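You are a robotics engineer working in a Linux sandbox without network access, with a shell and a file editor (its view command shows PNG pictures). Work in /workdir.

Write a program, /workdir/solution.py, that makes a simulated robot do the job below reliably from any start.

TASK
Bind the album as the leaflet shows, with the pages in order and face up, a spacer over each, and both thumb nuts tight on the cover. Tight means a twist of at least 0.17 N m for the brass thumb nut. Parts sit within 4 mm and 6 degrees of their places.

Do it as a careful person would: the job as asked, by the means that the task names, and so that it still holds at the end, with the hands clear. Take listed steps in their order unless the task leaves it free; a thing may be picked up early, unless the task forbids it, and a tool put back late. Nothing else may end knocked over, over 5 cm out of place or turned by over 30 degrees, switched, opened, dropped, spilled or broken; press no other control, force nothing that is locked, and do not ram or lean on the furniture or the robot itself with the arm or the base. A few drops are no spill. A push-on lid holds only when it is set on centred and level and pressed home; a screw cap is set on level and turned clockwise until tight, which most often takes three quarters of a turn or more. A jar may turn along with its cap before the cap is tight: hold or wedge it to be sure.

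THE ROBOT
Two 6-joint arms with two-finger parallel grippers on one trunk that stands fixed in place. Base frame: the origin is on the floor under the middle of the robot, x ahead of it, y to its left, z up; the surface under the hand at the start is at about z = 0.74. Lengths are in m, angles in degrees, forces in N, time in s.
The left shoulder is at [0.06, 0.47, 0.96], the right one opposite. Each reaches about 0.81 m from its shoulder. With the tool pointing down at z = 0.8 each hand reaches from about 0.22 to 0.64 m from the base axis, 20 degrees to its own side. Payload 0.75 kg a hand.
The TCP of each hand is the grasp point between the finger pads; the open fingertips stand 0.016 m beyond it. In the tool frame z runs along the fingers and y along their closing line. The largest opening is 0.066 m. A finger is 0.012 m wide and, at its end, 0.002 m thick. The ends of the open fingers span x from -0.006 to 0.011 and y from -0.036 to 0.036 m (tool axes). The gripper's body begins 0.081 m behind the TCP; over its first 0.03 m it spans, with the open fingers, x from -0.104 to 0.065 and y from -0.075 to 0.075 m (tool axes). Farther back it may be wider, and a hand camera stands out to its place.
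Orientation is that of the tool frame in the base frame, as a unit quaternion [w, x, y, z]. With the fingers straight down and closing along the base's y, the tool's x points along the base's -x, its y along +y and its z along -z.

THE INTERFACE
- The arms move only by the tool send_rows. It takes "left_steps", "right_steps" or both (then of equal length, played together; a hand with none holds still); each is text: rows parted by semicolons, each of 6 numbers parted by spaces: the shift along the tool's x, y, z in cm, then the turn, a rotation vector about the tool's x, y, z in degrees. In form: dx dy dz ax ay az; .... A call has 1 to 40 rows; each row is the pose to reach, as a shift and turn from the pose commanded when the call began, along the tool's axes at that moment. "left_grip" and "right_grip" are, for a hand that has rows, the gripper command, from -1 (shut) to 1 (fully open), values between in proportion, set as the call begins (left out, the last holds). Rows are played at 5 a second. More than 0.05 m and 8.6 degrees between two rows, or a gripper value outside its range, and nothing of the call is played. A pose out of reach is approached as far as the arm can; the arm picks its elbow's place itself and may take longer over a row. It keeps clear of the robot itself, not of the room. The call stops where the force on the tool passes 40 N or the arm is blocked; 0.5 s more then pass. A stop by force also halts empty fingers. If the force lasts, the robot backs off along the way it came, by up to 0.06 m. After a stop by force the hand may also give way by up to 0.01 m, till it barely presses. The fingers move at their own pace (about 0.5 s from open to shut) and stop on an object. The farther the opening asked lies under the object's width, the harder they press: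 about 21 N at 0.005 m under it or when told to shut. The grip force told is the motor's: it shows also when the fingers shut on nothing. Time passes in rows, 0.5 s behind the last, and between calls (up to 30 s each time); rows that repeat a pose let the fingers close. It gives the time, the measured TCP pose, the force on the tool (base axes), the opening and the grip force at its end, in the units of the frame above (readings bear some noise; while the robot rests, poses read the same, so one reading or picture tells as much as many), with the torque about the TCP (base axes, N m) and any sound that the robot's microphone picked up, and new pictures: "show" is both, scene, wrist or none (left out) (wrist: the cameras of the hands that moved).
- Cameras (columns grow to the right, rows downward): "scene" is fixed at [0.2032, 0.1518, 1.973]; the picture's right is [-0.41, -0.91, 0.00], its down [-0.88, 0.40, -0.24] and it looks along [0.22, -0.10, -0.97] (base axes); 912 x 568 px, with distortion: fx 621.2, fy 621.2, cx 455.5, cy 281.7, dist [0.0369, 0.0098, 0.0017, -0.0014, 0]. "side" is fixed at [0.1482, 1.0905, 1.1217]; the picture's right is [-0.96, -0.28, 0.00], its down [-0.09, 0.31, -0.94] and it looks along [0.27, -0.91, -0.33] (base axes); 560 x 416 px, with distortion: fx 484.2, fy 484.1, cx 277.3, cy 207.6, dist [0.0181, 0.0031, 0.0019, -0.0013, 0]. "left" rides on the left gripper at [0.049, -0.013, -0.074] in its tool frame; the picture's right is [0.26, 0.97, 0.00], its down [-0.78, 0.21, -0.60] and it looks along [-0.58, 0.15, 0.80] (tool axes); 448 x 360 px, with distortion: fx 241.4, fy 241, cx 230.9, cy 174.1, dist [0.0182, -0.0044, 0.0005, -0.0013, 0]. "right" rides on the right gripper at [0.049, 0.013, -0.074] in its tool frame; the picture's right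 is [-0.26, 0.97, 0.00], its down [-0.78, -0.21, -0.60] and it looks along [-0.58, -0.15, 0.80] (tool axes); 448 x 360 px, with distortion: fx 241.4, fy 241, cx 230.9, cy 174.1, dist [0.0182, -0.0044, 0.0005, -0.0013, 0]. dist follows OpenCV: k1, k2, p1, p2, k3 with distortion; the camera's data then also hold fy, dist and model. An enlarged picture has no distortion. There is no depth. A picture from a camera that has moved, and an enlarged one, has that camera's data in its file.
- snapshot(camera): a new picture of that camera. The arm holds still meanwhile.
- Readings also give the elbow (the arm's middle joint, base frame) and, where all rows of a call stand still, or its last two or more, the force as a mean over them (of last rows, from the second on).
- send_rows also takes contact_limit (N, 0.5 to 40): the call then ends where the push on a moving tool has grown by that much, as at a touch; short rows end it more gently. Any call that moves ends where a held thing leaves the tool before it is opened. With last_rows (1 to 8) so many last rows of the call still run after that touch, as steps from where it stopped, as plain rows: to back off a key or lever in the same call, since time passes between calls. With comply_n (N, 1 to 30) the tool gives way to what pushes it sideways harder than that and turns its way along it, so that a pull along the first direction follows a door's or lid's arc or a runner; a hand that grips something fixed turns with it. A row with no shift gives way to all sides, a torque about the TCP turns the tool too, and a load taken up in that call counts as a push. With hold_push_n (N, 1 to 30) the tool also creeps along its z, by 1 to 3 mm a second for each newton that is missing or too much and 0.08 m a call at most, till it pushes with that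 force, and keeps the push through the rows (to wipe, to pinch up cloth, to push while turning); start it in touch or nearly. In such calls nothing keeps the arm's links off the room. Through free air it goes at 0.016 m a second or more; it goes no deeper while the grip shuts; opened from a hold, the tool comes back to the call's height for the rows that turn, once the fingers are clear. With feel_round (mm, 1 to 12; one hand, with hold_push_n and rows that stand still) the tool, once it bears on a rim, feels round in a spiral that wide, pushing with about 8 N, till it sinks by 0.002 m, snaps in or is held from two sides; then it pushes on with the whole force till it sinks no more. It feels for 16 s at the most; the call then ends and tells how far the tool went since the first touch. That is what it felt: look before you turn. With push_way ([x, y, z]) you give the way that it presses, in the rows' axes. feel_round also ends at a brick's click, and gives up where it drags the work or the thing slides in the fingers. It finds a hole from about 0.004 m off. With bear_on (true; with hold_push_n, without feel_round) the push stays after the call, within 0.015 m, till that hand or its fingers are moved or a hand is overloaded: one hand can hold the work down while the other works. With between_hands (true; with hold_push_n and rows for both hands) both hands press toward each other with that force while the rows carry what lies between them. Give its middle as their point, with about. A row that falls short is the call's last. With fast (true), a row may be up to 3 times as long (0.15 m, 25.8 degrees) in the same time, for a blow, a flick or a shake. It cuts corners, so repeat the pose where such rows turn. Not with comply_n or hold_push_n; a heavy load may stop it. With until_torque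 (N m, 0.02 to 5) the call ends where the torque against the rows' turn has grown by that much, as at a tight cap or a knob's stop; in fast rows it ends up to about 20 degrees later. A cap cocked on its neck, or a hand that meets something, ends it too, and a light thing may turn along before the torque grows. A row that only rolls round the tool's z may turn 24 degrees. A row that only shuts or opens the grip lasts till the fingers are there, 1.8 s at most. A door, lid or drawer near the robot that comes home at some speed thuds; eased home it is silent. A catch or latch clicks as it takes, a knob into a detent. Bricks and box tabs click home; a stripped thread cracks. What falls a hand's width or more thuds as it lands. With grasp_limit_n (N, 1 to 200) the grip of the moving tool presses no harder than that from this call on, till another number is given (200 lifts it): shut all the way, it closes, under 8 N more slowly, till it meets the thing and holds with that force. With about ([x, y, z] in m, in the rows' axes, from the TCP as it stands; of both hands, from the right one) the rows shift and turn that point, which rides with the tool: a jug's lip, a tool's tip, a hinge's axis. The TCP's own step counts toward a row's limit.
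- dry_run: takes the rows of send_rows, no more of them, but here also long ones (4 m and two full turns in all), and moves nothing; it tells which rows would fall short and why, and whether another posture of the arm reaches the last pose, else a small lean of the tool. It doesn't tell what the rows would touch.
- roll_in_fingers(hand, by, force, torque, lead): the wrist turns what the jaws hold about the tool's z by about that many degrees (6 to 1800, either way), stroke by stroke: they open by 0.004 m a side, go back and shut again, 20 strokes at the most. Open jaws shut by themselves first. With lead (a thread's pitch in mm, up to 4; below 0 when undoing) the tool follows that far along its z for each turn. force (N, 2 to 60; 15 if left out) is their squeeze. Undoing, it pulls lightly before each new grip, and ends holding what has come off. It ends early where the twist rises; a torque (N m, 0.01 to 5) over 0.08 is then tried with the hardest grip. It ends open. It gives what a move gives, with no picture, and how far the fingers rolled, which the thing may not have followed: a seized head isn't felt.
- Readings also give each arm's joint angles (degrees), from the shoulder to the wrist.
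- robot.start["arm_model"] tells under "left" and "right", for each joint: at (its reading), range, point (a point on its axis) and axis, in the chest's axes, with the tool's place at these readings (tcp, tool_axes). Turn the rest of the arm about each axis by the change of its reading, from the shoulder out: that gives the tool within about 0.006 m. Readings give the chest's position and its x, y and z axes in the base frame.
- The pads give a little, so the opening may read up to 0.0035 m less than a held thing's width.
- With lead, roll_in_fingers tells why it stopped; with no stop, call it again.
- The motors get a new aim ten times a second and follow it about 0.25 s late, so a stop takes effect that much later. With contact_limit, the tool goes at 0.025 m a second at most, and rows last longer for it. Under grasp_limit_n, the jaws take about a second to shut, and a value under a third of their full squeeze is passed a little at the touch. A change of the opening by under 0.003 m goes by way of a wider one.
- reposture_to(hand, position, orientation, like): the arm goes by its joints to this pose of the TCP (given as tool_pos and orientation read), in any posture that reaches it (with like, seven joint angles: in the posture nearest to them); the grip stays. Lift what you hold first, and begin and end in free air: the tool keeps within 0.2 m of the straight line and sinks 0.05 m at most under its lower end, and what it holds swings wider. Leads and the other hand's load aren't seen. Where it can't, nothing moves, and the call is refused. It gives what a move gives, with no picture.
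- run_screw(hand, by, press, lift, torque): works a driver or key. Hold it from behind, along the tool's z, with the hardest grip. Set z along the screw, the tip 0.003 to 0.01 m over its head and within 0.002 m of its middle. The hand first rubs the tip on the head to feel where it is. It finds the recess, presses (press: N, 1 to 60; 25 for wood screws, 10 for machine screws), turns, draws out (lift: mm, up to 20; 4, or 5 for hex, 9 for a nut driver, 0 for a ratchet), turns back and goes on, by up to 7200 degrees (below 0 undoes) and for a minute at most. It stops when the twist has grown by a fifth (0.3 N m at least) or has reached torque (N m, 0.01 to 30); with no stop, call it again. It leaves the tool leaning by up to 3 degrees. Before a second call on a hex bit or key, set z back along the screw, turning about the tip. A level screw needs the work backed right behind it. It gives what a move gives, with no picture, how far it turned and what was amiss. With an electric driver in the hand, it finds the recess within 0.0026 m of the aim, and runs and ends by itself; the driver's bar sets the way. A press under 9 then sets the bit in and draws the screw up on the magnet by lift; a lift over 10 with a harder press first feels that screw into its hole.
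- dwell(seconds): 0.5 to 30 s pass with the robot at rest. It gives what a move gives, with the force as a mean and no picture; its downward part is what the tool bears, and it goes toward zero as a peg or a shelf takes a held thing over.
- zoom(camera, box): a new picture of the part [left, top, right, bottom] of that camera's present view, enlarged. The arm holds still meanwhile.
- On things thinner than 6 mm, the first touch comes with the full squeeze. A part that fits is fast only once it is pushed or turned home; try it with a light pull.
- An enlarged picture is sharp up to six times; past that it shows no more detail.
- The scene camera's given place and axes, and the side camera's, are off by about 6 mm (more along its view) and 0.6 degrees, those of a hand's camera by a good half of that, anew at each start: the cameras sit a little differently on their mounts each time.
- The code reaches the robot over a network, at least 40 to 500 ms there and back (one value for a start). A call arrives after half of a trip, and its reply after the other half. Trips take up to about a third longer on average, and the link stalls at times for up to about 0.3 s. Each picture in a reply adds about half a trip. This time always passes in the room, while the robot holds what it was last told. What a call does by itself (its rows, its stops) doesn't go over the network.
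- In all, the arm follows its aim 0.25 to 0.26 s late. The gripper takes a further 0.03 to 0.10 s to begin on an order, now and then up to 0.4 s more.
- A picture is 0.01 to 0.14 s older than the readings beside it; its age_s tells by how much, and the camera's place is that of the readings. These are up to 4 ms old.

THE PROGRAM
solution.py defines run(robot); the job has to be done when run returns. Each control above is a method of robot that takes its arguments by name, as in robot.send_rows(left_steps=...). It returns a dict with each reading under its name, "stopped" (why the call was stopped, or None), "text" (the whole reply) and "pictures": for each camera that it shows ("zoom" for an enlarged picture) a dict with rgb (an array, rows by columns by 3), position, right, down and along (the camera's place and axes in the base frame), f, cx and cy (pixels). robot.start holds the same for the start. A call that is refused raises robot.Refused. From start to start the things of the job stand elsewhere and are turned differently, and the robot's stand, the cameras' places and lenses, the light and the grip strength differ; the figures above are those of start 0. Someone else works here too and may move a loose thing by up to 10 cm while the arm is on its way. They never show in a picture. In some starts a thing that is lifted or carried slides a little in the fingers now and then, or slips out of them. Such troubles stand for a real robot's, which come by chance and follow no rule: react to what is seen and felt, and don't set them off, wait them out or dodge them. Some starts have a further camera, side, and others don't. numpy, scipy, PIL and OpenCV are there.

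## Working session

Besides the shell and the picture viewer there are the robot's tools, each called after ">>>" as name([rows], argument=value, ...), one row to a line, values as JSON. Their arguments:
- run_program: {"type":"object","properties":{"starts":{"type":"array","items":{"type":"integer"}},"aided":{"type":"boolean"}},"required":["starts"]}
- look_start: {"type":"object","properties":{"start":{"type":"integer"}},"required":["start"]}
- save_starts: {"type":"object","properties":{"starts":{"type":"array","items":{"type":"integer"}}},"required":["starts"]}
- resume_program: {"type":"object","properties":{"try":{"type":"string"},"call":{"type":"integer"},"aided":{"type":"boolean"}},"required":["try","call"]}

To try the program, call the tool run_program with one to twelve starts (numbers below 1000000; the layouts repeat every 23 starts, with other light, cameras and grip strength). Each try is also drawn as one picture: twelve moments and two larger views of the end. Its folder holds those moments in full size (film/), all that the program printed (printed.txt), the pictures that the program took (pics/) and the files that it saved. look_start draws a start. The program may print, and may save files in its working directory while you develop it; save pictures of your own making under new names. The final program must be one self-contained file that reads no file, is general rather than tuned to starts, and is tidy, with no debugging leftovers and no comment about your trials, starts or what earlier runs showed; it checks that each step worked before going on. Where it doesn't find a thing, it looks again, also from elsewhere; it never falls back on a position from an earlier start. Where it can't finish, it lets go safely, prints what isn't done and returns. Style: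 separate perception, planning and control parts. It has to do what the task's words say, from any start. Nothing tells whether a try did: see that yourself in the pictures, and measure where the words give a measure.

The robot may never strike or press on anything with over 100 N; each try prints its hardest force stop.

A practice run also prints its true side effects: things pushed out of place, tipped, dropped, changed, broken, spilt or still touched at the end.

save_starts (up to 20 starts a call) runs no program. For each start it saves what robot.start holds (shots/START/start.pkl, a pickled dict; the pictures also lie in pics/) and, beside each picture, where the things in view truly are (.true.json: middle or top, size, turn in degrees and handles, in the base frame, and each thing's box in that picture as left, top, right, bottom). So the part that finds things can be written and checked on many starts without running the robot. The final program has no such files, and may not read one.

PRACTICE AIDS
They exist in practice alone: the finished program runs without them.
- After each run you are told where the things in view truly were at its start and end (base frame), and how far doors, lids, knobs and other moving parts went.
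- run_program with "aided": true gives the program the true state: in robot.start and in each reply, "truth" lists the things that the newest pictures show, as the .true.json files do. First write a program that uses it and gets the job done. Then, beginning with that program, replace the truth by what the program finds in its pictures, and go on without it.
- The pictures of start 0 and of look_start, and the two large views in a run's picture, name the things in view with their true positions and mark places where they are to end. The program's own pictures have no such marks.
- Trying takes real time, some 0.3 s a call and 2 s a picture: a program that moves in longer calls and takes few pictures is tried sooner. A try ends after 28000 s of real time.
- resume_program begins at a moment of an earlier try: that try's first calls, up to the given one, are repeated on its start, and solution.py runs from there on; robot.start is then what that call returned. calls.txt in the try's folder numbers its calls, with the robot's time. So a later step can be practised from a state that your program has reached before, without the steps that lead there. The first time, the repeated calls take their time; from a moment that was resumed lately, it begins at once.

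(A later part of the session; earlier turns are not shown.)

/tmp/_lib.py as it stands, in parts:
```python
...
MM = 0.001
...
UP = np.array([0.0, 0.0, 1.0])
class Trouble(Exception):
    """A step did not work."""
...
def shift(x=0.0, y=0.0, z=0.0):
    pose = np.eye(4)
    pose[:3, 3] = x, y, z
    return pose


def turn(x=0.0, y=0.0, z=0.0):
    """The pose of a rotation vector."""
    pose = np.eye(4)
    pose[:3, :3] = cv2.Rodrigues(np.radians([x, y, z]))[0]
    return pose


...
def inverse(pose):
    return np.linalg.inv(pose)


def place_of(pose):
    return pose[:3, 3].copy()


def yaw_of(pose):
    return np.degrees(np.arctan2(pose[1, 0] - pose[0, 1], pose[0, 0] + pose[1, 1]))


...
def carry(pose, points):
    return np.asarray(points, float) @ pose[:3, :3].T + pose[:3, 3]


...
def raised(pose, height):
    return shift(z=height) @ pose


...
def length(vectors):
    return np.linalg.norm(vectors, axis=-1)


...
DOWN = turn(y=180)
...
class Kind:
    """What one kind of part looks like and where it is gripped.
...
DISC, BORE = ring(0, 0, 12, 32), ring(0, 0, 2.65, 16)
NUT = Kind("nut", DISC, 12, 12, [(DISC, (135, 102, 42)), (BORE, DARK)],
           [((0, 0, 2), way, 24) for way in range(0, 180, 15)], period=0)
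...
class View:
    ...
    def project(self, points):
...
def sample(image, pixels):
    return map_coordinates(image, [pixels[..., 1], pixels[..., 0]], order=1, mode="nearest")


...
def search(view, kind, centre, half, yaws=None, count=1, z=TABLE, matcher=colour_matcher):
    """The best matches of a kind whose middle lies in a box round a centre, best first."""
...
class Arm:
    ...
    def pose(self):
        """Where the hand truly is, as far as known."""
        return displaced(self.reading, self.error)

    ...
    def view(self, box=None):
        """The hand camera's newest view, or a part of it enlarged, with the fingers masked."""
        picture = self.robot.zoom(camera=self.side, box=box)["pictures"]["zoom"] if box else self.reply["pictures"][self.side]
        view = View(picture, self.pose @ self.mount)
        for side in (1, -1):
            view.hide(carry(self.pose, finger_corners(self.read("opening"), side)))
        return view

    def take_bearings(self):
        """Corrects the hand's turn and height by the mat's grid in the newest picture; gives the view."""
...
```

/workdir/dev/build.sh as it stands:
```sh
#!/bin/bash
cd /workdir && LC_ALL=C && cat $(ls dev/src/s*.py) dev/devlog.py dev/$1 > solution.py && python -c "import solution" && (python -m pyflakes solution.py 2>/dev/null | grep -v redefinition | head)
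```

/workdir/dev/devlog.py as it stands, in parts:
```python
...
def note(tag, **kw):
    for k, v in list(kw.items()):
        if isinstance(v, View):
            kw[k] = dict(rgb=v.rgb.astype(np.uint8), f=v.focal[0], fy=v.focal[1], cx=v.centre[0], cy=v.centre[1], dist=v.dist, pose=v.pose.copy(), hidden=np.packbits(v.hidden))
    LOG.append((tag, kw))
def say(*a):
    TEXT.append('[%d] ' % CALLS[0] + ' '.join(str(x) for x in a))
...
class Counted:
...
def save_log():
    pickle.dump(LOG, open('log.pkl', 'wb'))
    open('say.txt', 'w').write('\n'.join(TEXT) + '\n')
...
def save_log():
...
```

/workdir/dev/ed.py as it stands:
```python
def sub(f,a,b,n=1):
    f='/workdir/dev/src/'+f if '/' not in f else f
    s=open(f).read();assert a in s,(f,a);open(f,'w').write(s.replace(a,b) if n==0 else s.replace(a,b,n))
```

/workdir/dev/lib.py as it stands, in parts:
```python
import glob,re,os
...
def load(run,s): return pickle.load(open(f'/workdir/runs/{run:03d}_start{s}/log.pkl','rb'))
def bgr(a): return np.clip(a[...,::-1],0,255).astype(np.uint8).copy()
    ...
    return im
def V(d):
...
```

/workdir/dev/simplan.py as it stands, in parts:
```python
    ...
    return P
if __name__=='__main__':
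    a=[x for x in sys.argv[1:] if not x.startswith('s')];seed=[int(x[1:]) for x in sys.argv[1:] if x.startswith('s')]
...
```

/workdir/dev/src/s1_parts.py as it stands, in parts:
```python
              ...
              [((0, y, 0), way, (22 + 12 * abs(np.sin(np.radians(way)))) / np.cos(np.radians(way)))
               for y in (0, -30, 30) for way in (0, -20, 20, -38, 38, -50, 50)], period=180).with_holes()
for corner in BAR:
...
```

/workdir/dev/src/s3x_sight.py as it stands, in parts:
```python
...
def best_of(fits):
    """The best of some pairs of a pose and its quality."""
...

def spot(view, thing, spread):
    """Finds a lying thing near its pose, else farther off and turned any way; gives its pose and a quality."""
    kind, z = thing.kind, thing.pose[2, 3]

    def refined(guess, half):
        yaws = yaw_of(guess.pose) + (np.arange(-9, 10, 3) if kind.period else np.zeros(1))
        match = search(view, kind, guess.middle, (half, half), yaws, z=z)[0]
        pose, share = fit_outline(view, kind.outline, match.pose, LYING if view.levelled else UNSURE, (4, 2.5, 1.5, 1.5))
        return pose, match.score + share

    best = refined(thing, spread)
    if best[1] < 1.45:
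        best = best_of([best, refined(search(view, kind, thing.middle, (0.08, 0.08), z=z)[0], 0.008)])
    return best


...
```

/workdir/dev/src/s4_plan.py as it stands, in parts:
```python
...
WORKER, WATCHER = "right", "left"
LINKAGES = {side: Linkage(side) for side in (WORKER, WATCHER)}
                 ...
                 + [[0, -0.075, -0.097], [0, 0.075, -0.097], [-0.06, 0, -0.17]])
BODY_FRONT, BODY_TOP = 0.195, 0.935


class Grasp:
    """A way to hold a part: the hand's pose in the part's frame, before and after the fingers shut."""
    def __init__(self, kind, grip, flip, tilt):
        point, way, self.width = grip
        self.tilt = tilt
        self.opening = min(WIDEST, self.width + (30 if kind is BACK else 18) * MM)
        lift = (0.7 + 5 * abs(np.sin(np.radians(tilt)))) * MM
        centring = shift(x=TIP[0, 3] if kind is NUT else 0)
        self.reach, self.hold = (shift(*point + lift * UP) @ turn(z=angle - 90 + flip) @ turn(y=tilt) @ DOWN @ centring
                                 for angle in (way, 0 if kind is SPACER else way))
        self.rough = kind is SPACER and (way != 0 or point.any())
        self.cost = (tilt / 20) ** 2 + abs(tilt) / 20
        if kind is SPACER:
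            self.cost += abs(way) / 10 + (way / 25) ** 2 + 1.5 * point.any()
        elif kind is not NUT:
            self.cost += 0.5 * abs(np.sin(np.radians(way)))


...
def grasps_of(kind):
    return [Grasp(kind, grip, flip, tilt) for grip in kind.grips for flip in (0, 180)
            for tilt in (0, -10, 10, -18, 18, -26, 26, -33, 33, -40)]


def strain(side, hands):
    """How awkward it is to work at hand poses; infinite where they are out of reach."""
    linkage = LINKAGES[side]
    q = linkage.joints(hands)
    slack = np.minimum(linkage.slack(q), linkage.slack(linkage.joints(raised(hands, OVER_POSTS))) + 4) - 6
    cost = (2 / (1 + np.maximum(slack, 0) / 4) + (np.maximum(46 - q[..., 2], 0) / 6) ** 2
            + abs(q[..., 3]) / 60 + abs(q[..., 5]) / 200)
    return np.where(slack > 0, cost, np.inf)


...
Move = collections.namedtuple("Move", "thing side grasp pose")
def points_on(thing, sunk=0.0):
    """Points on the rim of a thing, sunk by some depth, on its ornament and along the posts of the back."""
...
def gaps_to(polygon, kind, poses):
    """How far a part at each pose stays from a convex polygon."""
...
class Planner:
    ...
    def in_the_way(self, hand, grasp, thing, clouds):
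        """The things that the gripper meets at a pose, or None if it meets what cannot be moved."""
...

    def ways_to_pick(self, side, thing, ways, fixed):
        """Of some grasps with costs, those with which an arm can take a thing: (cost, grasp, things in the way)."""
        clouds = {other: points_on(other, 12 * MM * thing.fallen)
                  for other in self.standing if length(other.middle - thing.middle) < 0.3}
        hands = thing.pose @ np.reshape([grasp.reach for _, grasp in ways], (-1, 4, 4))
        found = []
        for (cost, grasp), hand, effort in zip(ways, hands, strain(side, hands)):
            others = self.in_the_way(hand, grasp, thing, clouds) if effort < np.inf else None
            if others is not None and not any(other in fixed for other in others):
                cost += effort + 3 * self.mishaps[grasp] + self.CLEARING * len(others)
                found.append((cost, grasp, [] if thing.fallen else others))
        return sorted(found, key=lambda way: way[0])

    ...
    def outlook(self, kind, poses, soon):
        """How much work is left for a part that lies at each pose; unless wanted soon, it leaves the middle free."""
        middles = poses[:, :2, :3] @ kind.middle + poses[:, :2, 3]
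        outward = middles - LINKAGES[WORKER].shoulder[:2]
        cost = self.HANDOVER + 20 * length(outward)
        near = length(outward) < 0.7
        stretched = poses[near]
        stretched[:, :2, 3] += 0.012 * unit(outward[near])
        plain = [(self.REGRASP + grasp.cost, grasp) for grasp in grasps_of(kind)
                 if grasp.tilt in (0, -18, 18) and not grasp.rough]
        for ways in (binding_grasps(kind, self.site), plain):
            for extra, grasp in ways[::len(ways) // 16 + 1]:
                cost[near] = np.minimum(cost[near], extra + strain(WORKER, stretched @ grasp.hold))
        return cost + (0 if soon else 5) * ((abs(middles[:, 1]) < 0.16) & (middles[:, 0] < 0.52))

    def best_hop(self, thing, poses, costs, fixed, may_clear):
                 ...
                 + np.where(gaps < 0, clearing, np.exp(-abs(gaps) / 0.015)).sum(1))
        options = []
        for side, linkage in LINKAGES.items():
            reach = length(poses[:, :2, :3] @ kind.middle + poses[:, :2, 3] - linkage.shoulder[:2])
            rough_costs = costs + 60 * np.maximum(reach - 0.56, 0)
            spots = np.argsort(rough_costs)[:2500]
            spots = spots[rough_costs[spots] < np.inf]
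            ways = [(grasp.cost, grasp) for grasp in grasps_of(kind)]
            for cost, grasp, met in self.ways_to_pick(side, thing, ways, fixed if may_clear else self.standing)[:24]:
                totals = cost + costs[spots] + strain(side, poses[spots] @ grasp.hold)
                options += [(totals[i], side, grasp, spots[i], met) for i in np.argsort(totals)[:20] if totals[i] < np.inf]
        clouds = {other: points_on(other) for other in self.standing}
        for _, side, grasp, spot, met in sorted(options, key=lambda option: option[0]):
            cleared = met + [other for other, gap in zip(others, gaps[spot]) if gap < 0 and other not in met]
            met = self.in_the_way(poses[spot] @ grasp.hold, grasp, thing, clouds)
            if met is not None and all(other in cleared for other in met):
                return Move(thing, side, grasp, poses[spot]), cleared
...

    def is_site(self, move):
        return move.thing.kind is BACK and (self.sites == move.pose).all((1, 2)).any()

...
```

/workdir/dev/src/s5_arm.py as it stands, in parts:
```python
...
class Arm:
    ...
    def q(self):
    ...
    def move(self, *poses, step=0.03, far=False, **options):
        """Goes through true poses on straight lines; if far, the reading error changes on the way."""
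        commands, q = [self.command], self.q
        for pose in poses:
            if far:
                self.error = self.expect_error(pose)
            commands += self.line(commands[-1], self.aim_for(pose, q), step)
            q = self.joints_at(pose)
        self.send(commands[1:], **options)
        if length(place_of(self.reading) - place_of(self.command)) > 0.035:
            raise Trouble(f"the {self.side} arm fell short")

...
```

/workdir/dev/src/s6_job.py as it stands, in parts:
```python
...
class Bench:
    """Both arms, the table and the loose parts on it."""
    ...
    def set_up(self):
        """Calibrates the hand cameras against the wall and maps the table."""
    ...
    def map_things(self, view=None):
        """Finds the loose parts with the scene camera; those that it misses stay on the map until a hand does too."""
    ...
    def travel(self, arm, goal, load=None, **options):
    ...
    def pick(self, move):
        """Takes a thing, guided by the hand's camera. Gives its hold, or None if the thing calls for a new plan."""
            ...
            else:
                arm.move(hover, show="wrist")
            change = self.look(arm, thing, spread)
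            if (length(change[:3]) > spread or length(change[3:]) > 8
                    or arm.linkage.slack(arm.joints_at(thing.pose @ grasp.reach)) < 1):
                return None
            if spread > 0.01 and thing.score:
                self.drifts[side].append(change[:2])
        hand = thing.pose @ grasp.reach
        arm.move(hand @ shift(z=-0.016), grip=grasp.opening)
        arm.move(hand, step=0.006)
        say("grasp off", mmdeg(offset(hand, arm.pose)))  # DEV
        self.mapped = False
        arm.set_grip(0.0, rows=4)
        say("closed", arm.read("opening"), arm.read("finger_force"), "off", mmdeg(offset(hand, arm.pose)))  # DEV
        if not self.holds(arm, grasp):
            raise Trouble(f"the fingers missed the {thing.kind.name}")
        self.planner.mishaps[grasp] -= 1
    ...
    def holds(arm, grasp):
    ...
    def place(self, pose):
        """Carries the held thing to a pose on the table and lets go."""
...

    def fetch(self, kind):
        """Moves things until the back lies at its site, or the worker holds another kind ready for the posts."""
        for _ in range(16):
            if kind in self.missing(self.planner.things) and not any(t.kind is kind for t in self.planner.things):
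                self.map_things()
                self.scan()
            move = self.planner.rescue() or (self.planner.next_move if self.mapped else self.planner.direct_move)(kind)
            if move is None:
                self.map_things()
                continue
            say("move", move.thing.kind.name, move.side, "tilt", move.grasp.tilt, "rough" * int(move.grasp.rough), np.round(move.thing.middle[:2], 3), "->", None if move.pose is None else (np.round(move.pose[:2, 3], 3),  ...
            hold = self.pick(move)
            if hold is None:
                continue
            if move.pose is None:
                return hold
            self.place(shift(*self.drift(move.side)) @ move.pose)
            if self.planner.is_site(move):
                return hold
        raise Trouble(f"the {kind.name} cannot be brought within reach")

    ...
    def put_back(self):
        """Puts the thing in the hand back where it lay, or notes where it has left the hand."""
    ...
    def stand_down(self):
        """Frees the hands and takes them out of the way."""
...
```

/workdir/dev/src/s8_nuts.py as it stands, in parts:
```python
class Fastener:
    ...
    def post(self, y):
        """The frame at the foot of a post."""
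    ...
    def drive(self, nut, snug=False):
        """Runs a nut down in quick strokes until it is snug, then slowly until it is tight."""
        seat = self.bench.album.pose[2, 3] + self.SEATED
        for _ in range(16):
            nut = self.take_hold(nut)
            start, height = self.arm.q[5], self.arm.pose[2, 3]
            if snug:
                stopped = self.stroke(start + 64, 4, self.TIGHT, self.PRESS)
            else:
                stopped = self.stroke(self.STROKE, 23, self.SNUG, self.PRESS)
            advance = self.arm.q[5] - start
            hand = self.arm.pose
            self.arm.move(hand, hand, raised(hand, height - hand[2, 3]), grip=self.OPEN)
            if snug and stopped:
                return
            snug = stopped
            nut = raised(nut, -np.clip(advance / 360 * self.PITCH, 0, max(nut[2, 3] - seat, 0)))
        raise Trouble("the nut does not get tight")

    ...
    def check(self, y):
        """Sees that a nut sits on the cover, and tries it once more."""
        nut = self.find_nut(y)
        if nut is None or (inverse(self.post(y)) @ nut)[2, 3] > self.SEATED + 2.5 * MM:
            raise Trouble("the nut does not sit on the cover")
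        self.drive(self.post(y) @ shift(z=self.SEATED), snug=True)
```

```bash
cd /workdir/dev; cp -r src old/src_041; python - <<'E'
import sys; sys.path.insert(0,'/workdir/dev')
from ed import sub
sub('src/s4_plan.py','lift = (0.7 + 5 * abs(np.sin(np.radians(tilt)))) * MM','lift = (0.7 + 3.3 * abs(np.sin(np.radians(tilt)))) * MM')
sub('src/s4_plan.py','for tilt in (0, -10, 10, -18, 18, -26, 26, -33, 33, -40)]','for tilt in (0, -10, 10, -18, 18, -26, 26, -33, 33, -40, -46)]')
sub('src/s4_plan.py','''def strain(side, hands):
    """How awkward it is to work at hand poses; infinite where they are out of reach."""''','''def strain(side, hands, leeway=0.0):
    """How awkward it is to work at hand poses; infinite where, with a leeway in degrees, they are out of reach."""''')
sub('src/s4_plan.py','''            + abs(q[..., 3]) / 60 + abs(q[..., 5]) / 200)
    return np.where(slack > 0, cost, np.inf)''','''            + 4 * np.maximum(-slack, 0) + abs(q[..., 3]) / 60 + abs(q[..., 5]) / 200)
    return np.where(slack > -leeway, cost, np.inf)''')
sub('src/s4_plan.py','def ways_to_pick(self, side, thing, ways, fixed):','def ways_to_pick(self, side, thing, ways, fixed, leeway=0.0):')
sub('src/s4_plan.py','zip(ways, hands, strain(side, hands)):','zip(ways, hands, strain(side, hands, leeway)):')
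sub('src/s4_plan.py','in self.ways_to_pick(side, thing, ways, fixed if may_clear else self.standing)[:24]:','in self.ways_to_pick(side, thing, ways, fixed if may_clear else self.standing, 4)[:24]:')
sub('src/s4_plan.py','''        return cost + (0 if soon else 5) * ((abs''','''        nearest = np.min([length(middles - linkage.shoulder[:2]) for linkage in LINKAGES.values()], axis=0)
        cost += 150 * np.maximum(nearest - 0.58, 0)
        return cost + (0 if soon else 5) * ((abs''')
sub('src/s1_parts.py','for y in (0, -30, 30) for way in','for y in (0, -30, 30, -40, 40) for way in')
sub('src/s4_plan.py','1.5 * point.any()','(point[1] / 0.025) ** 2')
sub('src/s5_arm.py','if length(place_of(self.reading) - place_of(self.command)) > 0.035:','if length(place_of(self.pose) - place_of(poses[-1])) > 0.03:')
E
cat ed.py; (time python simplan.py 0 1 2 3 4 5 6 7 8 9 10 11 > /tmp/sp1.txt) 2>&1 | grep real & (time python simplan.py 12 13 14 15 16 17 18 19 20 21 22 > /tmp/sp2.txt) 2>&1 | grep real; wait; cat /tmp/sp1.txt /tmp/sp2.txt
```

```text
def sub(f,a,b,n=1):
    f='/workdir/dev/src/'+f if '/' not in f else f
    s=open(f).read();assert a in s,(f,a);open(f,'w').write(s.replace(a,b) if n==0 else s.replace(a,b,n))
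real	1m16.383s
real	1m16.961s
0 [0.28 0.73] (0.37, -0.2, -90) 6s 9 cov:r bac:r-40 | spa:r gre:r ora:l + + + + pur:l + + yel:l + +10 pin:l-10 + +10 + + nut:l +
1 [0.23 0.6 ] (0.39, -0.19, -60) 4s 8 gre:r spa:r bac:r33 | ora:l +10 + + + pur:l +10 + yel:l +-10 + pin:l +-10 + + + nut:r-10 +
2 [0.22 0.66] (0.35, -0.15, -90) 4s 8 gre:r bac:r-18 | ora:l + + + + pur:l + + yel:l + + pin:l-10 + spa:r-18!22 + + + nut:l-10 +
3 [0.23 0.67] (0.36, -0.18, -90) 4s 8 gre:r bac:r-33 | ora:l10 +10 + + + pur:l-18 + + yel:l-10 + + pin:l-10 + +-10 + nut:l10 + nut:l +
4 [0.28 0.71] (0.4, -0.25, -70) 5s 11 cov:r bac:r-26 | ora:l +-10 + + + pur:l + spa:r-18 + yel:l + spa:r-18 + pin:l + spa:l-10 + + nut:r-18 + nut:l-18 +
5 [0.33 0.72] (0.4, -0.18, -90) 6s 10 gre:r bac:r | nut:r ora:l +10 + + + pur:l +-10 spa:r26!37 + yel:l +-10 spa:r26 + pin:l-18 +-10 spa:r33!27 + + + +
6 [0.19 0.6 ] (0.43, -0.24, -90) 7s 11 bac:l spa:r bac:r10 | gre:r ora:l + + + + pur:l + + yel:l10 + + pin:l + spa:r-18 + cov:r26 + + nut:l-10 +
7 [0.23 0.67] (0.33, -0.17, -90) 3s 6 gre:r bac:r | ora:l +-10 + + + pur:l +-10 + yel:l +-10 + pin:l +-10 + + + +
8 [0.23 0.63] (0.37, -0.21, -90) 7s 12 bac:l cov:r bac:r18 | gre:r ora:l + + + + pur:l-10 + + yel:l10 + +-10 pin:l + spa:l spa:r10!27 + + nut:l10 + nut:l +
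9 [0.33 0.77] (0.41, -0.2, -90) 6s 11 gre:r cov:r bac:r-18 | nut:r-10 ora:l +10 + + + pur:l-10 +10 spa:r26!22 + yel:l-10 +-10 spa:r26!22 + pin:l-26 + spa:r33!22 + + + +
10 [0.27 0.71] (0.47, -0.23, -60) 5s 9 spa:r bac:r-18 | spa:r-10 ora:l +10 + + + pur:l +-10 + yel:l +-10 spa:r-10 + pin:l-10 +10 spa:r26!27 + + + +
11 [0.28 0.71] (0.36, -0.18, -90) 6s 11 gre:r bac:l-18 cov:r bac:r | ora:l + + + +-10 pur:l + +-10 yel:l + +10 pin:l + spa:r-18 + + nut:l + nut:l +
12 [0.28 0.7 ] (0.37, -0.2, -60) 5s 8 gre:r bac:r-26 | nut:r ora:l-10 + + + + pur:l-10 + + yel:l-18 + +-10 pin:l-10 + + + + nut:l +
13 [0.23 0.68] (0.41, -0.2, -80) 8s 14 gre:r bac:l spa:r bac:r | ora:l + + + spa:r26!37 + pur:l + spa:r-18!22 + yel:l + spa:r-18!22 + pin:l + spa:l-18!22 + + nut:l + nut:l +
14 [0.27 0.75] (0.37, -0.19, -90) 4s 8 gre:r bac:r | ora:l-10 + + + + pur:l-18 + +-10 yel:l18 + spa:r-18 + pin:l-18 + spa:r33!22 + + + +
15 [0.28 0.72] (0.5, -0.23, -60) 5s 11 spa:r spa:r bac:r-46 | ora:l +-10 + + + pur:l + + yel:l + spa:r33!48 + pin:l + spa:l-40!48 + + nut:r-33 + nut:l-18 +
16 [0.23 0.63] (0.44, -0.22, -90) 6s 10 spa:r bac:r-40 | gre:r ora:l10 + + + + pur:l-10 + +-10 yel:l + spa:r33!37 + pin:l + spa:l + + + nut:l +
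17 [0.23 0.7 ] (0.4, -0.19, -90) 7s 11 gre:r bac:l-10 cov:r bac:r | ora:l + + + + pur:l-10 + + yel:l-10 + spa:r-40!48 + pin:l-10 + spa:l + + + nut:l +
18 [0.19 0.66] (0.37, -0.18, -90) 4s 7 gre:r bac:r-18 | ora:l + + + + pur:l-18 + + yel:l +10 + pin:l + spa:r-40!48 + + + +
19 [0.23 0.64] (0.45, -0.23, -70) 6s 8 spa:r spa:r bac:r-18 | nut:r-10 ora:l + + + + pur:l + + yel:l + +-10 pin:l + +10 + + +
20 [0.23 0.67] (0.45, -0.21, -70) 7s 10 bac:l18 spa:r spa:r bac:r-10 | ora:l +10 + + + pur:l + + yel:l + +-10 pin:l + spa:r-18!22 + + + nut:l +
21 [0.19 0.59] (0.38, -0.25, -90) 7s 10 gre:r10 bac:l cov:r bac:r | ora:l +10 + + + pur:l + + yel:l18 +10 + pin:l + +10 + nut:l + nut:l-18 +
22 [0.24 0.65] (0.41, -0.22, -80) 6s 9 spa:r cov:r bac:r-26 | nut:r ora:l + + + + pur:l + + yel:l + + pin:l + spa:r-26!27 + + + +
```

```bash
cd /workdir/dev; python - <<'E'
import sys; sys.path.insert(0,'/workdir/dev')
from ed import sub
sub('src/s1_parts.py','for y in (0, -30, 30, -40, 40) for way in','for y in (0, -30, 30) for way in')
E
sed -n '/^\[495\]/,/^\[545\]/p' ../runs/041_start21/say.txt | cut -c1-160 | grep -v settle; cat d2.py; cat f3.py
```

```text
[495] CHECKPOINT fastening a nut
[498] map album 0.80 [ 1.9  0.6  0.9  0.   0.  -0.4]
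[498] map 1 of 1 []
[498] move nut left tilt -18  [0.538 0.032] -> (array([ 0.28, -0.06]), -30)
[500] look left nut grid True quality 1.76 moved [-4.5 -8.9  0.  -0.  -0.   0. ] err [-2.6 -2.2  3.9  5. ]
[501] look left nut grid True quality 1.77 moved [ 0.2 -0.4  0.1 -0.  -0.  -0. ] err [-2.2 -2.1  4.   5.1]
[503] grasp off [ 4.1  1.   0.4 -0.1 -0.1  0.3]
[504] closed 0.0213 32.8 off [ 4.7 -0.9  0.8 -0.3 -0.5  0.3]
[505] stopped left stopped in row 9 (left hand): the held thing left the tool; the commanded pose is now the measured one []
[505] TROUBLE fastening a nut the left arm was stopped in row 9 (left hand): the held thing left the tool; the commanded pose is now the measured one 
[511] find lost nut quality 1.62 [ 68.9  72.7 -47.2  -0.4   0.   11.2] z -0.1 lean 0.0
[513] map album 0.80 [ 1.9  0.7  0.9  0.   0.  -0.4]
[513] map 1 of 1 []
[513] move nut left tilt -10  [0.517 0.054] -> (array([ 0.28, -0.02]), -30)
[515] look left nut grid True quality 1.67 moved [-2.7 -6.7 -0.1  0.  -0.   0.1] err [-2.  -1.9  3.5  5.1]
[516] look left nut grid True quality 1.59 moved [-0.4 -0.9 -0.2  0.  -0.  -0.1] err [-1.7 -1.8  3.7  5. ]
[518] grasp off [ 1.4  0.8  0.6  0.1 -0.   0.1]
[519] closed 0.0213 33.1 off [ 2.6 -0.1  0.6 -0.1 -0.5  0.2]
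[521] placed 0.0213 [ 1.1 -0.2  2.4  0.1 -0.1  0.1]
[523] move nut right tilt 0  [ 0.278 -0.024] -> None
[527] look right nut grid True quality 1.69 moved [ 8.7  4.5 -0.1  0.  -0.  -0. ] err [-0.9  1.  -1.   6.9]
[528] look right nut grid True quality 1.45 moved [ 0.1 -0.1 -0.1  0.  -0.  30.1] err [-0.9  0.9 -1.   6.9]
[528] move nut right tilt 0  [ 0.287 -0.02 ] -> None
[529] look right nut grid True quality 1.71 moved [ 0.   0.3 -0.1  0.  -0.   0. ] err [-0.7  0.9 -1.   6.9]
[530] look right nut grid True quality 1.45 moved [ 0.2 -0.3 -0.1  0.  -0.   0. ] err [-1.2  1.1 -0.9  6.9]
[532] grasp off [ 0.7 -0.2  1.5  0.2  0.  -0. ]
[533] closed 0.0224 33.2 off [ 0.7  0.7  1.2  0.4 -0.1 -0. ]
[534] cover share 0.70 [ 0.7  0.9  1.2  0.  -0.2 -0.4]
[536] held nut share 0.87 [ 0.6  1.4 -2.9 -0.   0.  -0. ]
[536] cover share 0.70 [ 0.4 -0.   0.2 -0.1 -0.3 -0. ]
[536] post share 0.93 [0.05 0.17 0.  ]
[536] nut rel [ -0.87  -0.27 108.24  -0.14   0.17  -0.91]
[538] held nut share 0.86 [ 0.   0.1 -0.2  0.  -0.  -0. ]
[538] cover share 0.63 [-0.5 -0.2  0.9 -0.  -0.1 -0.1]
[538] nut rel [-0.51 -0.11 78.24  0.12 -0.07 -0.13]
[544] plunged [ 0.2  1.  68.4  0.2  0.1 -0.1]
[545] held nut share 0.87 [-0.  0. -0.  0. -0. -0.]
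"""d2.py run start call... : pictures noted at these calls, with overlays"""
from lib import *
import sys
run,s=int(sys.argv[1]),int(sys.argv[2]);want=list(map(int,sys.argv[3:]))
L=load(run,s);n=int(os.environ.get('N0',0));out=[]
for tag,d in L:
    if tag=='call': n+=1;continue
    if n in want and 'view' in d:
        v=V(d['view']);sc=520/v.size[0];im=None
        if tag=='sight': im=overlay(v,KIND[d['kind']].outline,d['part'],sc)
        elif tag=='look': im=overlay(v,KIND[d['kind']].outline,d['pose'],sc)
        elif tag=='cover': im=overlay(v,COVER.outline,d['pose'],sc)
        elif tag=='nut': im=overlay(v,NUT.outline,d['pose'],sc)
        if im is None: im=cv2.resize(bgr(v.rgb),None,fx=sc,fy=sc)
        im=cv2.copyMakeBorder(im,0,60,0,0,0)[:420,:520];im=cv2.copyMakeBorder(im,0,420-len(im),0,520-im.shape[1],0)
        cv2.putText(im,f'{n} {tag}',(5,20),0,.7,(0,255,255),2);out.append(im)
out=out[:9];out+=[0*out[0]]*(-len(out)%3)
cv2.imwrite('/tmp/a.png',np.vstack([np.hstack(out[i:i+3]) for i in range(0,len(out),3)]))
"""f3.py run:start:call ... : 'fallen' and 'look' views, cropped round the thing"""
from lib import *
import sys
out=[]
for a in sys.argv[1:]:
    run,s,c=map(int,a.split(':'));n=0;truth=None
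    for tag,d in load(run,s):
        if tag=='call': n+=1;truth=d['reply'].get('truth') or truth;continue
        if n==c and tag in('fallen','look'):
            v=V(d['view']);k=KIND[d['kind']];m=carry(d['pose'],k.middle);u=v.project(m);r=int(1.6*(k.radius+.012)*241/length(v.eye-m));sc=200/r
            im=overlay(v,k.outline,d['pose'],sc);im=cv2.getRectSubPix(im,(400,400),tuple(map(float,u*sc)))
            t=min((t for t in truth if k.name.split()[0] in t['name']),key=lambda t:length(np.array(t['centre'])-m))
            cv2.putText(im,f"{s}:{c} z{t['centre'][2]} t{t.get('tilt')}",(5,20),0,.6,(0,255,255),2);out.append(im)
out+=[0*out[0]]*(-len(out)%4)
cv2.imwrite('/tmp/a.png',np.vstack([np.hstack(out[i:i+4]) for i in range(0,len(out),4)]))
```

```bash
cd /workdir/dev; cat > g3.py <<'E'
# nut views, rectified onto the nut's top plane
from lib import *
import sys
def disc(v,pose,n=240):
    xs=np.linspace(-.016,.016,n);x,y=np.meshgrid(xs,-xs)
    e=carry(inverse(pose),v.eye);a=np.degrees(np.arctan2(e[1],e[0]))
    p=pose@turn(z=a+90)
    px=v.project(carry(p,np.stack([x,y,0*x+.012],-1))).astype(np.float32)
    return bgr(cv2.remap(v.rgb,px,None,cv2.INTER_CUBIC))
def nuts(run,s):
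    n=0;last=None
    for tag,d in load(run,s):
        if tag=='call': n+=1;continue
        if tag=='look' and d['kind']=='nut': yield n,'look',V(d['view']),d['pose'];last='look'
        elif tag=='nut' and last=='look': yield n,'held',V(d['view']),d['pose'];last=None
if __name__=='__main__':
    out=[]
    for a in sys.argv[1:]:
        run,s=map(int,a.split(':'))
        for n,t,v,p in nuts(run,s):
            im=disc(v,p,160);cv2.putText(im,f'{s}:{n}{t[0]}',(2,14),0,.45,(0,255,255),1);out.append(im)
    out=out[:54];out+=[0*out[0]]*(-len(out)%9)
    cv2.imwrite('/tmp/a.png',np.vstack([np.hstack(out[i:i+9]) for i in range(0,len(out),9)]))
E
python g3.py 41:21 41:13 41:15 41:17 41:19 41:20
```

```text
(no output)
```

View /tmp/a.png

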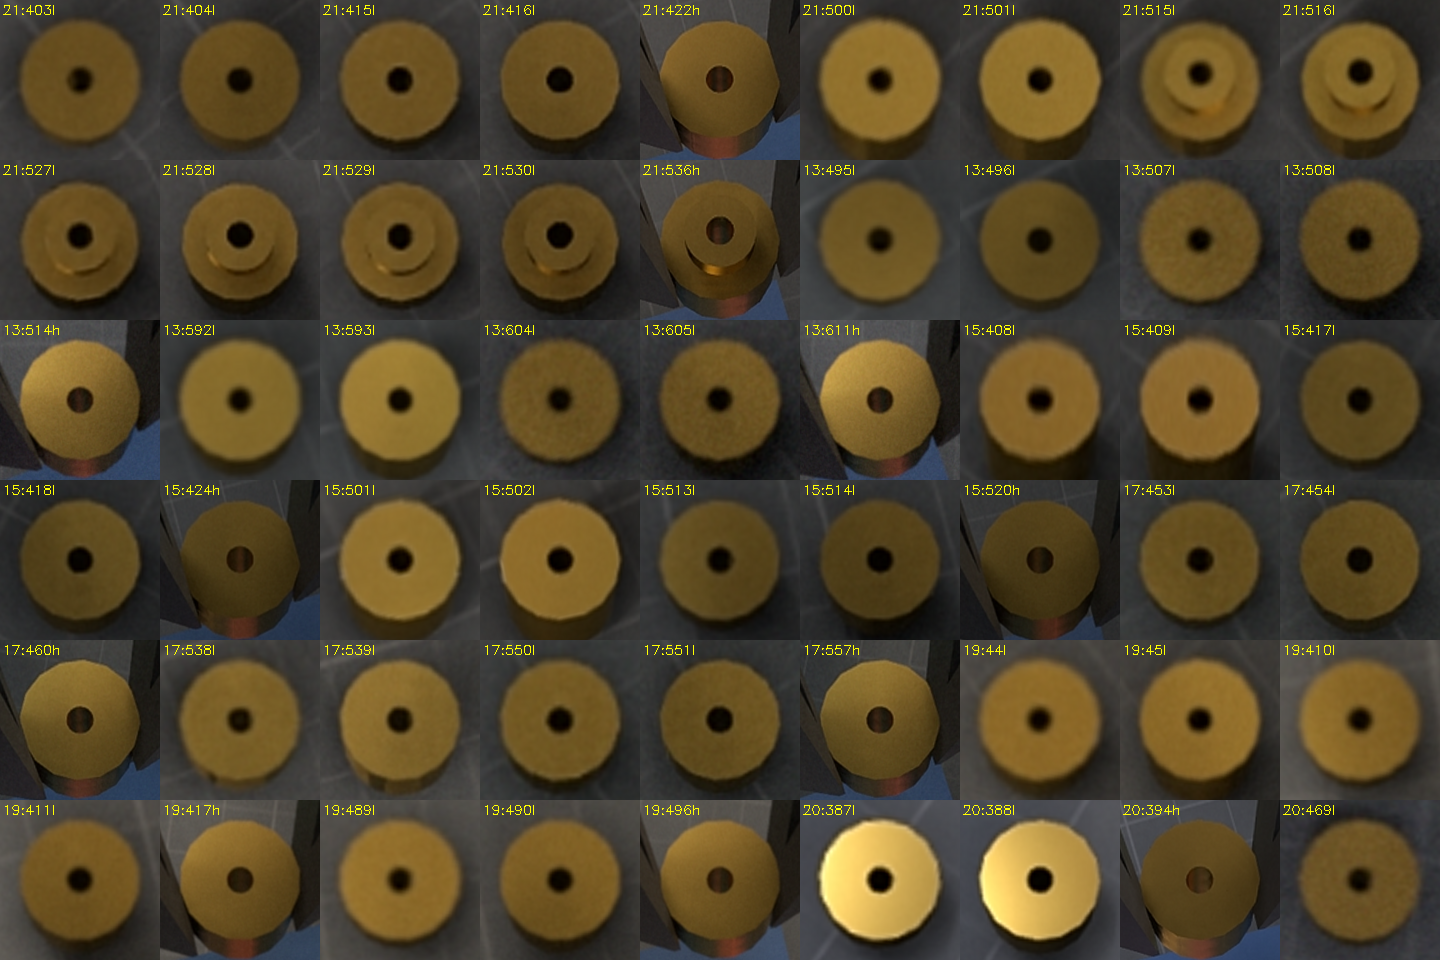

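```bash
cd /workdir/dev; cat > g4.py <<'E'
from g3 import *
def collar(view,nut):
    eye=carry(inverse(nut),view.eye)
    bearings=np.arctan2(eye[1],eye[0])+np.radians(np.arange(-60,61,5))
    radii=np.arange(4.2,9.3,0.25)*MM
    points=np.stack([np.outer(radii,np.cos(bearings)),np.outer(radii,np.sin(bearings)),np.full((len(radii),len(bearings)),NUT.thickness)],-1)
    level=sample(np.log(view.rgb[...,:2].mean(2)+10),view.project(carry(nut,points)))
    level=level.reshape(len(radii),5,5).mean(2)
    fit=np.polynomial.polynomial.polyfit(radii,level,1)
    res=level-(fit[0]+np.outer(radii,fit[1]))
    return np.sort(np.ptp(res,axis=0))[-3]
R=[]
for f in sorted(glob.glob('../runs/0[34]*_start*/log.pkl')):
    run,s=map(int,re.findall(r'\d+',f))
    if run<33: continue
    try:
      for n,t,v,p in nuts(run,s):
        R.append((round(float(collar(v,p)),3),run,s,n,t,round(float(length(v.eye-place_of(p))),3)))
    except Exception as e: print(f,e)
R.sort(reverse=True);print(len(R))
for r in R[:28]: print(r)
print([r for r in R if r[1:3]==(41,21) and r[3]>510])
E
python g4.py
```

```text
266
(0.744, 40, 19, 236, 'look', 0.192)
(0.615, 37, 4, 551, 'look', 0.203)
(0.419, 41, 21, 528, 'look', 0.136)
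(0.369, 41, 21, 530, 'look', 0.134)
(0.349, 41, 21, 516, 'look', 0.136)
(0.348, 41, 21, 536, 'held', 0.111)
(0.332, 37, 6, 734, 'look', 0.183)
(0.327, 41, 21, 529, 'look', 0.182)
(0.297, 41, 21, 527, 'look', 0.184)
(0.185, 41, 21, 515, 'look', 0.18)
(0.171, 40, 19, 237, 'look', 0.187)
(0.132, 40, 19, 239, 'look', 0.138)
(0.125, 40, 19, 247, 'look', 0.183)
(0.122, 40, 19, 246, 'look', 0.185)
(0.086, 40, 19, 245, 'look', 0.185)
(0.074, 40, 19, 240, 'look', 0.183)
(0.072, 40, 2, 130, 'look', 0.18)
(0.061, 40, 19, 238, 'look', 0.178)
(0.061, 35, 3, 434, 'held', 0.114)
(0.059, 40, 19, 244, 'look', 0.184)
(0.059, 40, 19, 242, 'look', 0.184)
(0.059, 40, 19, 241, 'look', 0.183)
(0.054, 37, 7, 411, 'held', 0.103)
(0.054, 37, 7, 348, 'held', 0.104)
(0.048, 40, 19, 243, 'look', 0.184)
(0.048, 40, 2, 126, 'look', 0.177)
(0.045, 35, 2, 360, 'held', 0.103)
(0.042, 40, 2, 128, 'look', 0.178)
[(0.419, 41, 21, 528, 'look', 0.136), (0.369, 41, 21, 530, 'look', 0.134), (0.349, 41, 21, 516, 'look', 0.136), (0.348, 41, 21, 536, 'held', 0.111), (0.327, 41, 21, 529, 'look', 0.182), (0.297, 41, 21, 527, 'look', 0.184), (0.185, 41, 21, 515, 'look', 0.18)]
```

```bash
cd /workdir/dev; python d2.py 37 4 551 552 553; cp /tmp/a.png /tmp/b.png; python d2.py 37 6 734 735; python - <<'E'
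import cv2,numpy as np
a,b=cv2.imread('/tmp/a.png'),cv2.imread('/tmp/b.png');cv2.imwrite('/tmp/a.png',np.hstack([b[:420,:520],a[:420,:520]]))
E
grep -E "^\[(54[0-9]|55[0-3])\]" ../runs/037_start4/say.txt | cut -c1-150 | grep -v settle; grep -E "^\[(72[5-9]|73[0-6])\]" ../runs/037_start6/say.txt | cut -c1-150| grep -v settle
```

```text
[540] map album 0.79 [  6.3 -10.9   0.    0.    0.    0.1]
[540] map 0 of 1 []
[541] scan right ['nut']
[542] scan right []
[542] move nut right tilt 18  [ 0.359 -0.277] -> (array([ 0.353, -0.224]), -90)
[543] look right nut grid True quality 0.83 moved [-87.2  36.1   0.    0.   -0.    0.1] err [ 1.2 -1.5  0.8  2.3]
[543] TROUBLE fastening a nut the nut is not where it was 
[547] map album 0.79 [  6.4 -10.8   0.    0.    0.    0.1]
[547] map 0 of 1 []
[548] map album 0.79 [  6.5 -11.    0.    0.    0.    0.1]
[548] map 0 of 1 []
[549] scan right ['nut']
[550] scan right []
[550] move nut right tilt -18  [ 0.359 -0.277] -> (array([ 0.518, -0.204]), 90)
[551] look right nut grid True quality 1.05 moved [66.   9.  -0.  -0.  -0.  -0.1] err [ 0.8 -1.2  0.8  2.6]
[551] TROUBLE fastening a nut the nut is not where it was 
[725] map album 0.77 [ 2.8 12.7  0.7  0.   0.   0.3]
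[725] map 0 of 1 []
[726] scan right []
[726] move nut right tilt 0  [ 0.495 -0.298] -> None
[727] look right nut grid True quality 0.53 moved [ -9.5 -59.2   0.   -0.    0.   -0.2] err [ 1.4  3.2  2.8 -4.2]
[727] TROUBLE fastening a nut the nut is not where it was 
[731] map album 0.77 [ 2.8 12.6  0.7  0.   0.   0.3]
[731] map 0 of 1 []
[732] map album 0.77 [ 2.8 12.7  0.7  0.   0.   0.3]
[732] map 0 of 1 []
[733] scan right []
[733] move nut right tilt 0  [ 0.496 -0.298] -> None
[734] look right nut grid True quality 0.70 moved [-18.8 -50.4  -0.   -0.    0.   -0. ] err [ 0.7  3.1  2.6 -4.2]
[734] TROUBLE fastening a nut the nut is not where it was 
```

View /tmp/a.png

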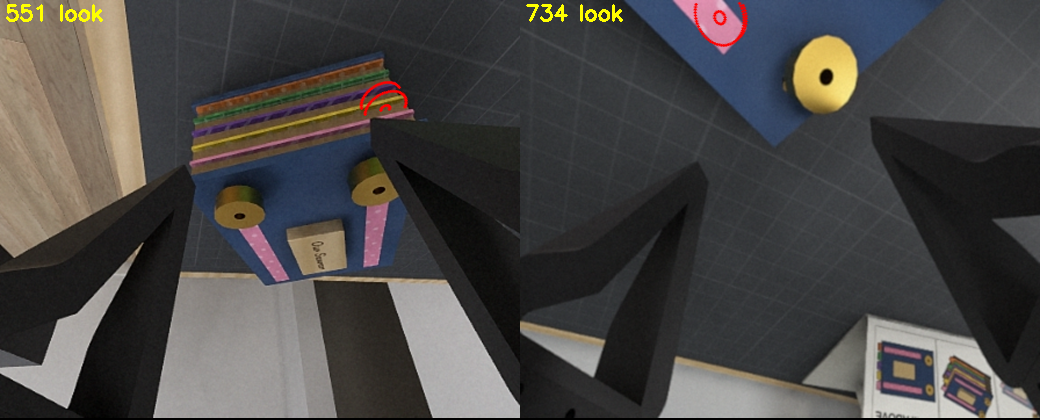

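```bash
cd /workdir/dev; cat x10.py; python - <<'E'
import sys; sys.path.insert(0,'/workdir/dev')
from ed import sub
open('src/s3x_sight.py','a').write('''

def shows_collar(view, nut):
    """Whether a nut, seen at a slant, lies collar up: the near half of its upper face is then not plain."""
    x, y, _ = carry(inverse(nut), view.eye)
    bearings, radii = np.arctan2(y, x) + np.radians(np.arange(-60, 61, 5)), np.arange(4.2, 9.3, 0.25) * MM
    points = radii[:, None, None] * np.c_[np.cos(bearings), np.sin(bearings), 0 * bearings] + NUT.thickness * UP
    level = sample(np.log(view.rgb[..., :2].mean(2) + 10), view.project(carry(nut, points)))
    sectors = level.reshape(len(radii), 5, -1).mean(2)
    slope, base = np.polyfit(radii, sectors, 1)
    say("collar %.2f" % np.median(np.ptp(sectors - base - np.outer(radii, slope), axis=0)))  # DEV
    return np.median(np.ptp(sectors - base - np.outer(radii, slope), axis=0)) > 0.19
''')
sub('s3x_sight.py','''        best = best_of([best, refined(search(view, kind, thing.middle, (0.08, 0.08), z=z)[0], 0.008)])''',
'''        afar = search(view, kind, thing.middle, (0.08, 0.08), None if kind.period else [yaw_of(thing.pose)], z=z)[0]
        best = best_of([best, refined(afar, 0.008)])''')
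sub('s4_plan.py','''    def is_site(self, move):''','''    def upending_move(self, nut):
        """A move that stands a nut on its rim, and the spot, whose x points away from the nut's upper face."""
        grasps = [Grasp(NUT, (0 * UP, way, 24 * MM), 0, 36) for way in range(0, 360, 15)]
        picks = self.ways_to_pick(WORKER, nut, [(0, grasp) for grasp in grasps], self.standing)
        sample = Grasp(NUT, (0 * UP, 90, 24 * MM), 0, 36)
        on_rim = shift(z=NUT.radius) @ turn(y=-88) @ shift(z=-4.5 * MM) @ sample.hold
        hands = [on_rim, *TIPPING]
        spots = self.spots(NUT)
        others = [other for other in self.standing if other is not nut]
        room = np.min([gaps_to(polygon, NUT, spots) for polygon in [self.table.leaflet] + [o.footprint for o in others]], 0)
        costs = sum(strain(WORKER, spots @ hand) for hand in hands) + 100 * np.maximum(0.1 - room, 0)
        fit = (costs < np.inf) & (room > 0.04) & self.table.holds(spots[:, :2, 3], 0.08)
        clouds = {other: points_on(other) for other in others}
        for spot in spots[fit][np.argsort(costs[fit])]:
            if picks and all(self.in_the_way(spot @ hand, sample, nut, clouds) == [] for hand in hands):
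                return Move(nut, WORKER, picks[0][1], spot @ on_rim @ inverse(picks[0][1].hold)), spot
        raise Trouble("there is no room to turn the nut over")

    def is_site(self, move):''')
sub('s4_plan.py','''BODY_FRONT, BODY_TOP = 0.195, 0.935
''','''BODY_FRONT, BODY_TOP = 0.195, 0.935
TIPPING = [shift(x, 0, z) @ DOWN for x, z in ((0.026, 0.045), (0.026, 0.017), (-0.008, 0.017), (-0.008, 0.045))]
''')
sub('s6_job.py','''        hand = thing.pose @ grasp.reach
        arm.move(hand @ shift(z=-0.016)''','''        if goal is None and thing.kind is NUT and shows_collar(arm.view(), thing.pose):
            self.turn_over(thing)
            return None
        hand = thing.pose @ grasp.reach
        arm.move(hand @ shift(z=-0.016)''')
sub('s6_job.py','''    def fetch(self, kind):''','''    def turn_over(self, nut):
        """Stands a nut on its rim and, with the fingertips, tips it on to its other face."""
        arm = self.arms[WORKER]
        self.map_things()
        nut = min((thing for thing in self.planner.things if thing.kind is NUT), key=lambda t: length(t.middle - nut.middle))
        move, spot = self.planner.upending_move(nut)
        hold = self.pick(move)
        if hold is None:
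            return
        self.place(raised(move.pose, -2.5 * MM) @ hold @ inverse(move.grasp.hold))
        nut.pose = spot @ shift(-0.016)
        self.travel(arm, spot @ TIPPING[0], grip=10 * MM, show="wrist")
        note("rim", view=arm.view(), pose=spot)  # DEV
        arm.take_bearings()
        arm.move(*(spot @ hand for hand in TIPPING), step=0.008)

    def fetch(self, kind):''')
sub('s6_job.py','''        self.map_things()
        nut = min((thing for thing in self.planner.things if thing.kind is NUT), key=lambda t: length(t.middle - nut.middle))
''','')
sub('s8_nuts.py','''        self.drive(self.post(y) @ shift(z=self.SEATED), snug=True)''','''        self.drive(self.drive(self.post(y) @ shift(z=self.SEATED), snug=True), snug=True)''')
sub('s8_nuts.py','''            if snug and stopped:
                return
''','''            if snug and stopped:
                return nut
''')
sub('s8_nuts.py','then slowly until it is tight."""','then slowly until it is tight; gives its pose."""')
sub('s8_nuts.py','and tries it once more."""','and tries it twice more."""')
E
cat > x12.py <<'E'


def run(robot):
    robot = Counted(robot)
    try:
        bench = Bench(robot); bench.set_up()
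        def truth(tag):
            r = robot.snapshot(camera="scene")
            say(tag, [(t['centre'], t.get('tilt')) for t in r.get('truth', []) if 'nut' in t['name']])
        nut = min((t for t in bench.planner.things if t.kind is NUT), key=lambda t: length(t.middle - LINKAGES[WORKER].shoulder))
        for t in bench.planner.things:
            if t.kind is NUT and t is not nut: t.kind = Kind('x', DISC, 12, 12, [], NUT.grips[:0]); other = t
        bench.map_things = lambda view=None: setattr(bench, 'mapped', True)
        for i in range(2):
            bench.fetch(NUT); bench.put_back(); bench.mapped = True
            n0 = nut.pose
            for _ in range(3):
                bench.turn_over(nut)
                if length(place_of(nut.pose) - place_of(n0)) > 0 and nut.pose is not n0 and not bench.mapped: break
            say('FLIPPED?')
        bench.fetch(NUT); bench.put_back(); bench.stand_down()
    except Exception:
        say(traceback.format_exc()); print(traceback.format_exc()[-600:])
    save_log()
E
./build.sh x12.py
```

```text
def run(robot):
    robot = Counted(robot); t0 = time.time()
    try:
        bench, steps = restore('035_start0', 341, robot)
        bench.count = 11
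        undone = work(bench, steps)
        print("Not done: " + ", ".join(undone) if undone else "The album is bound.")
    except Exception:
        say(traceback.format_exc()); print(traceback.format_exc()[-600:])
    say('real', time.time() - t0)
    save_log()
```

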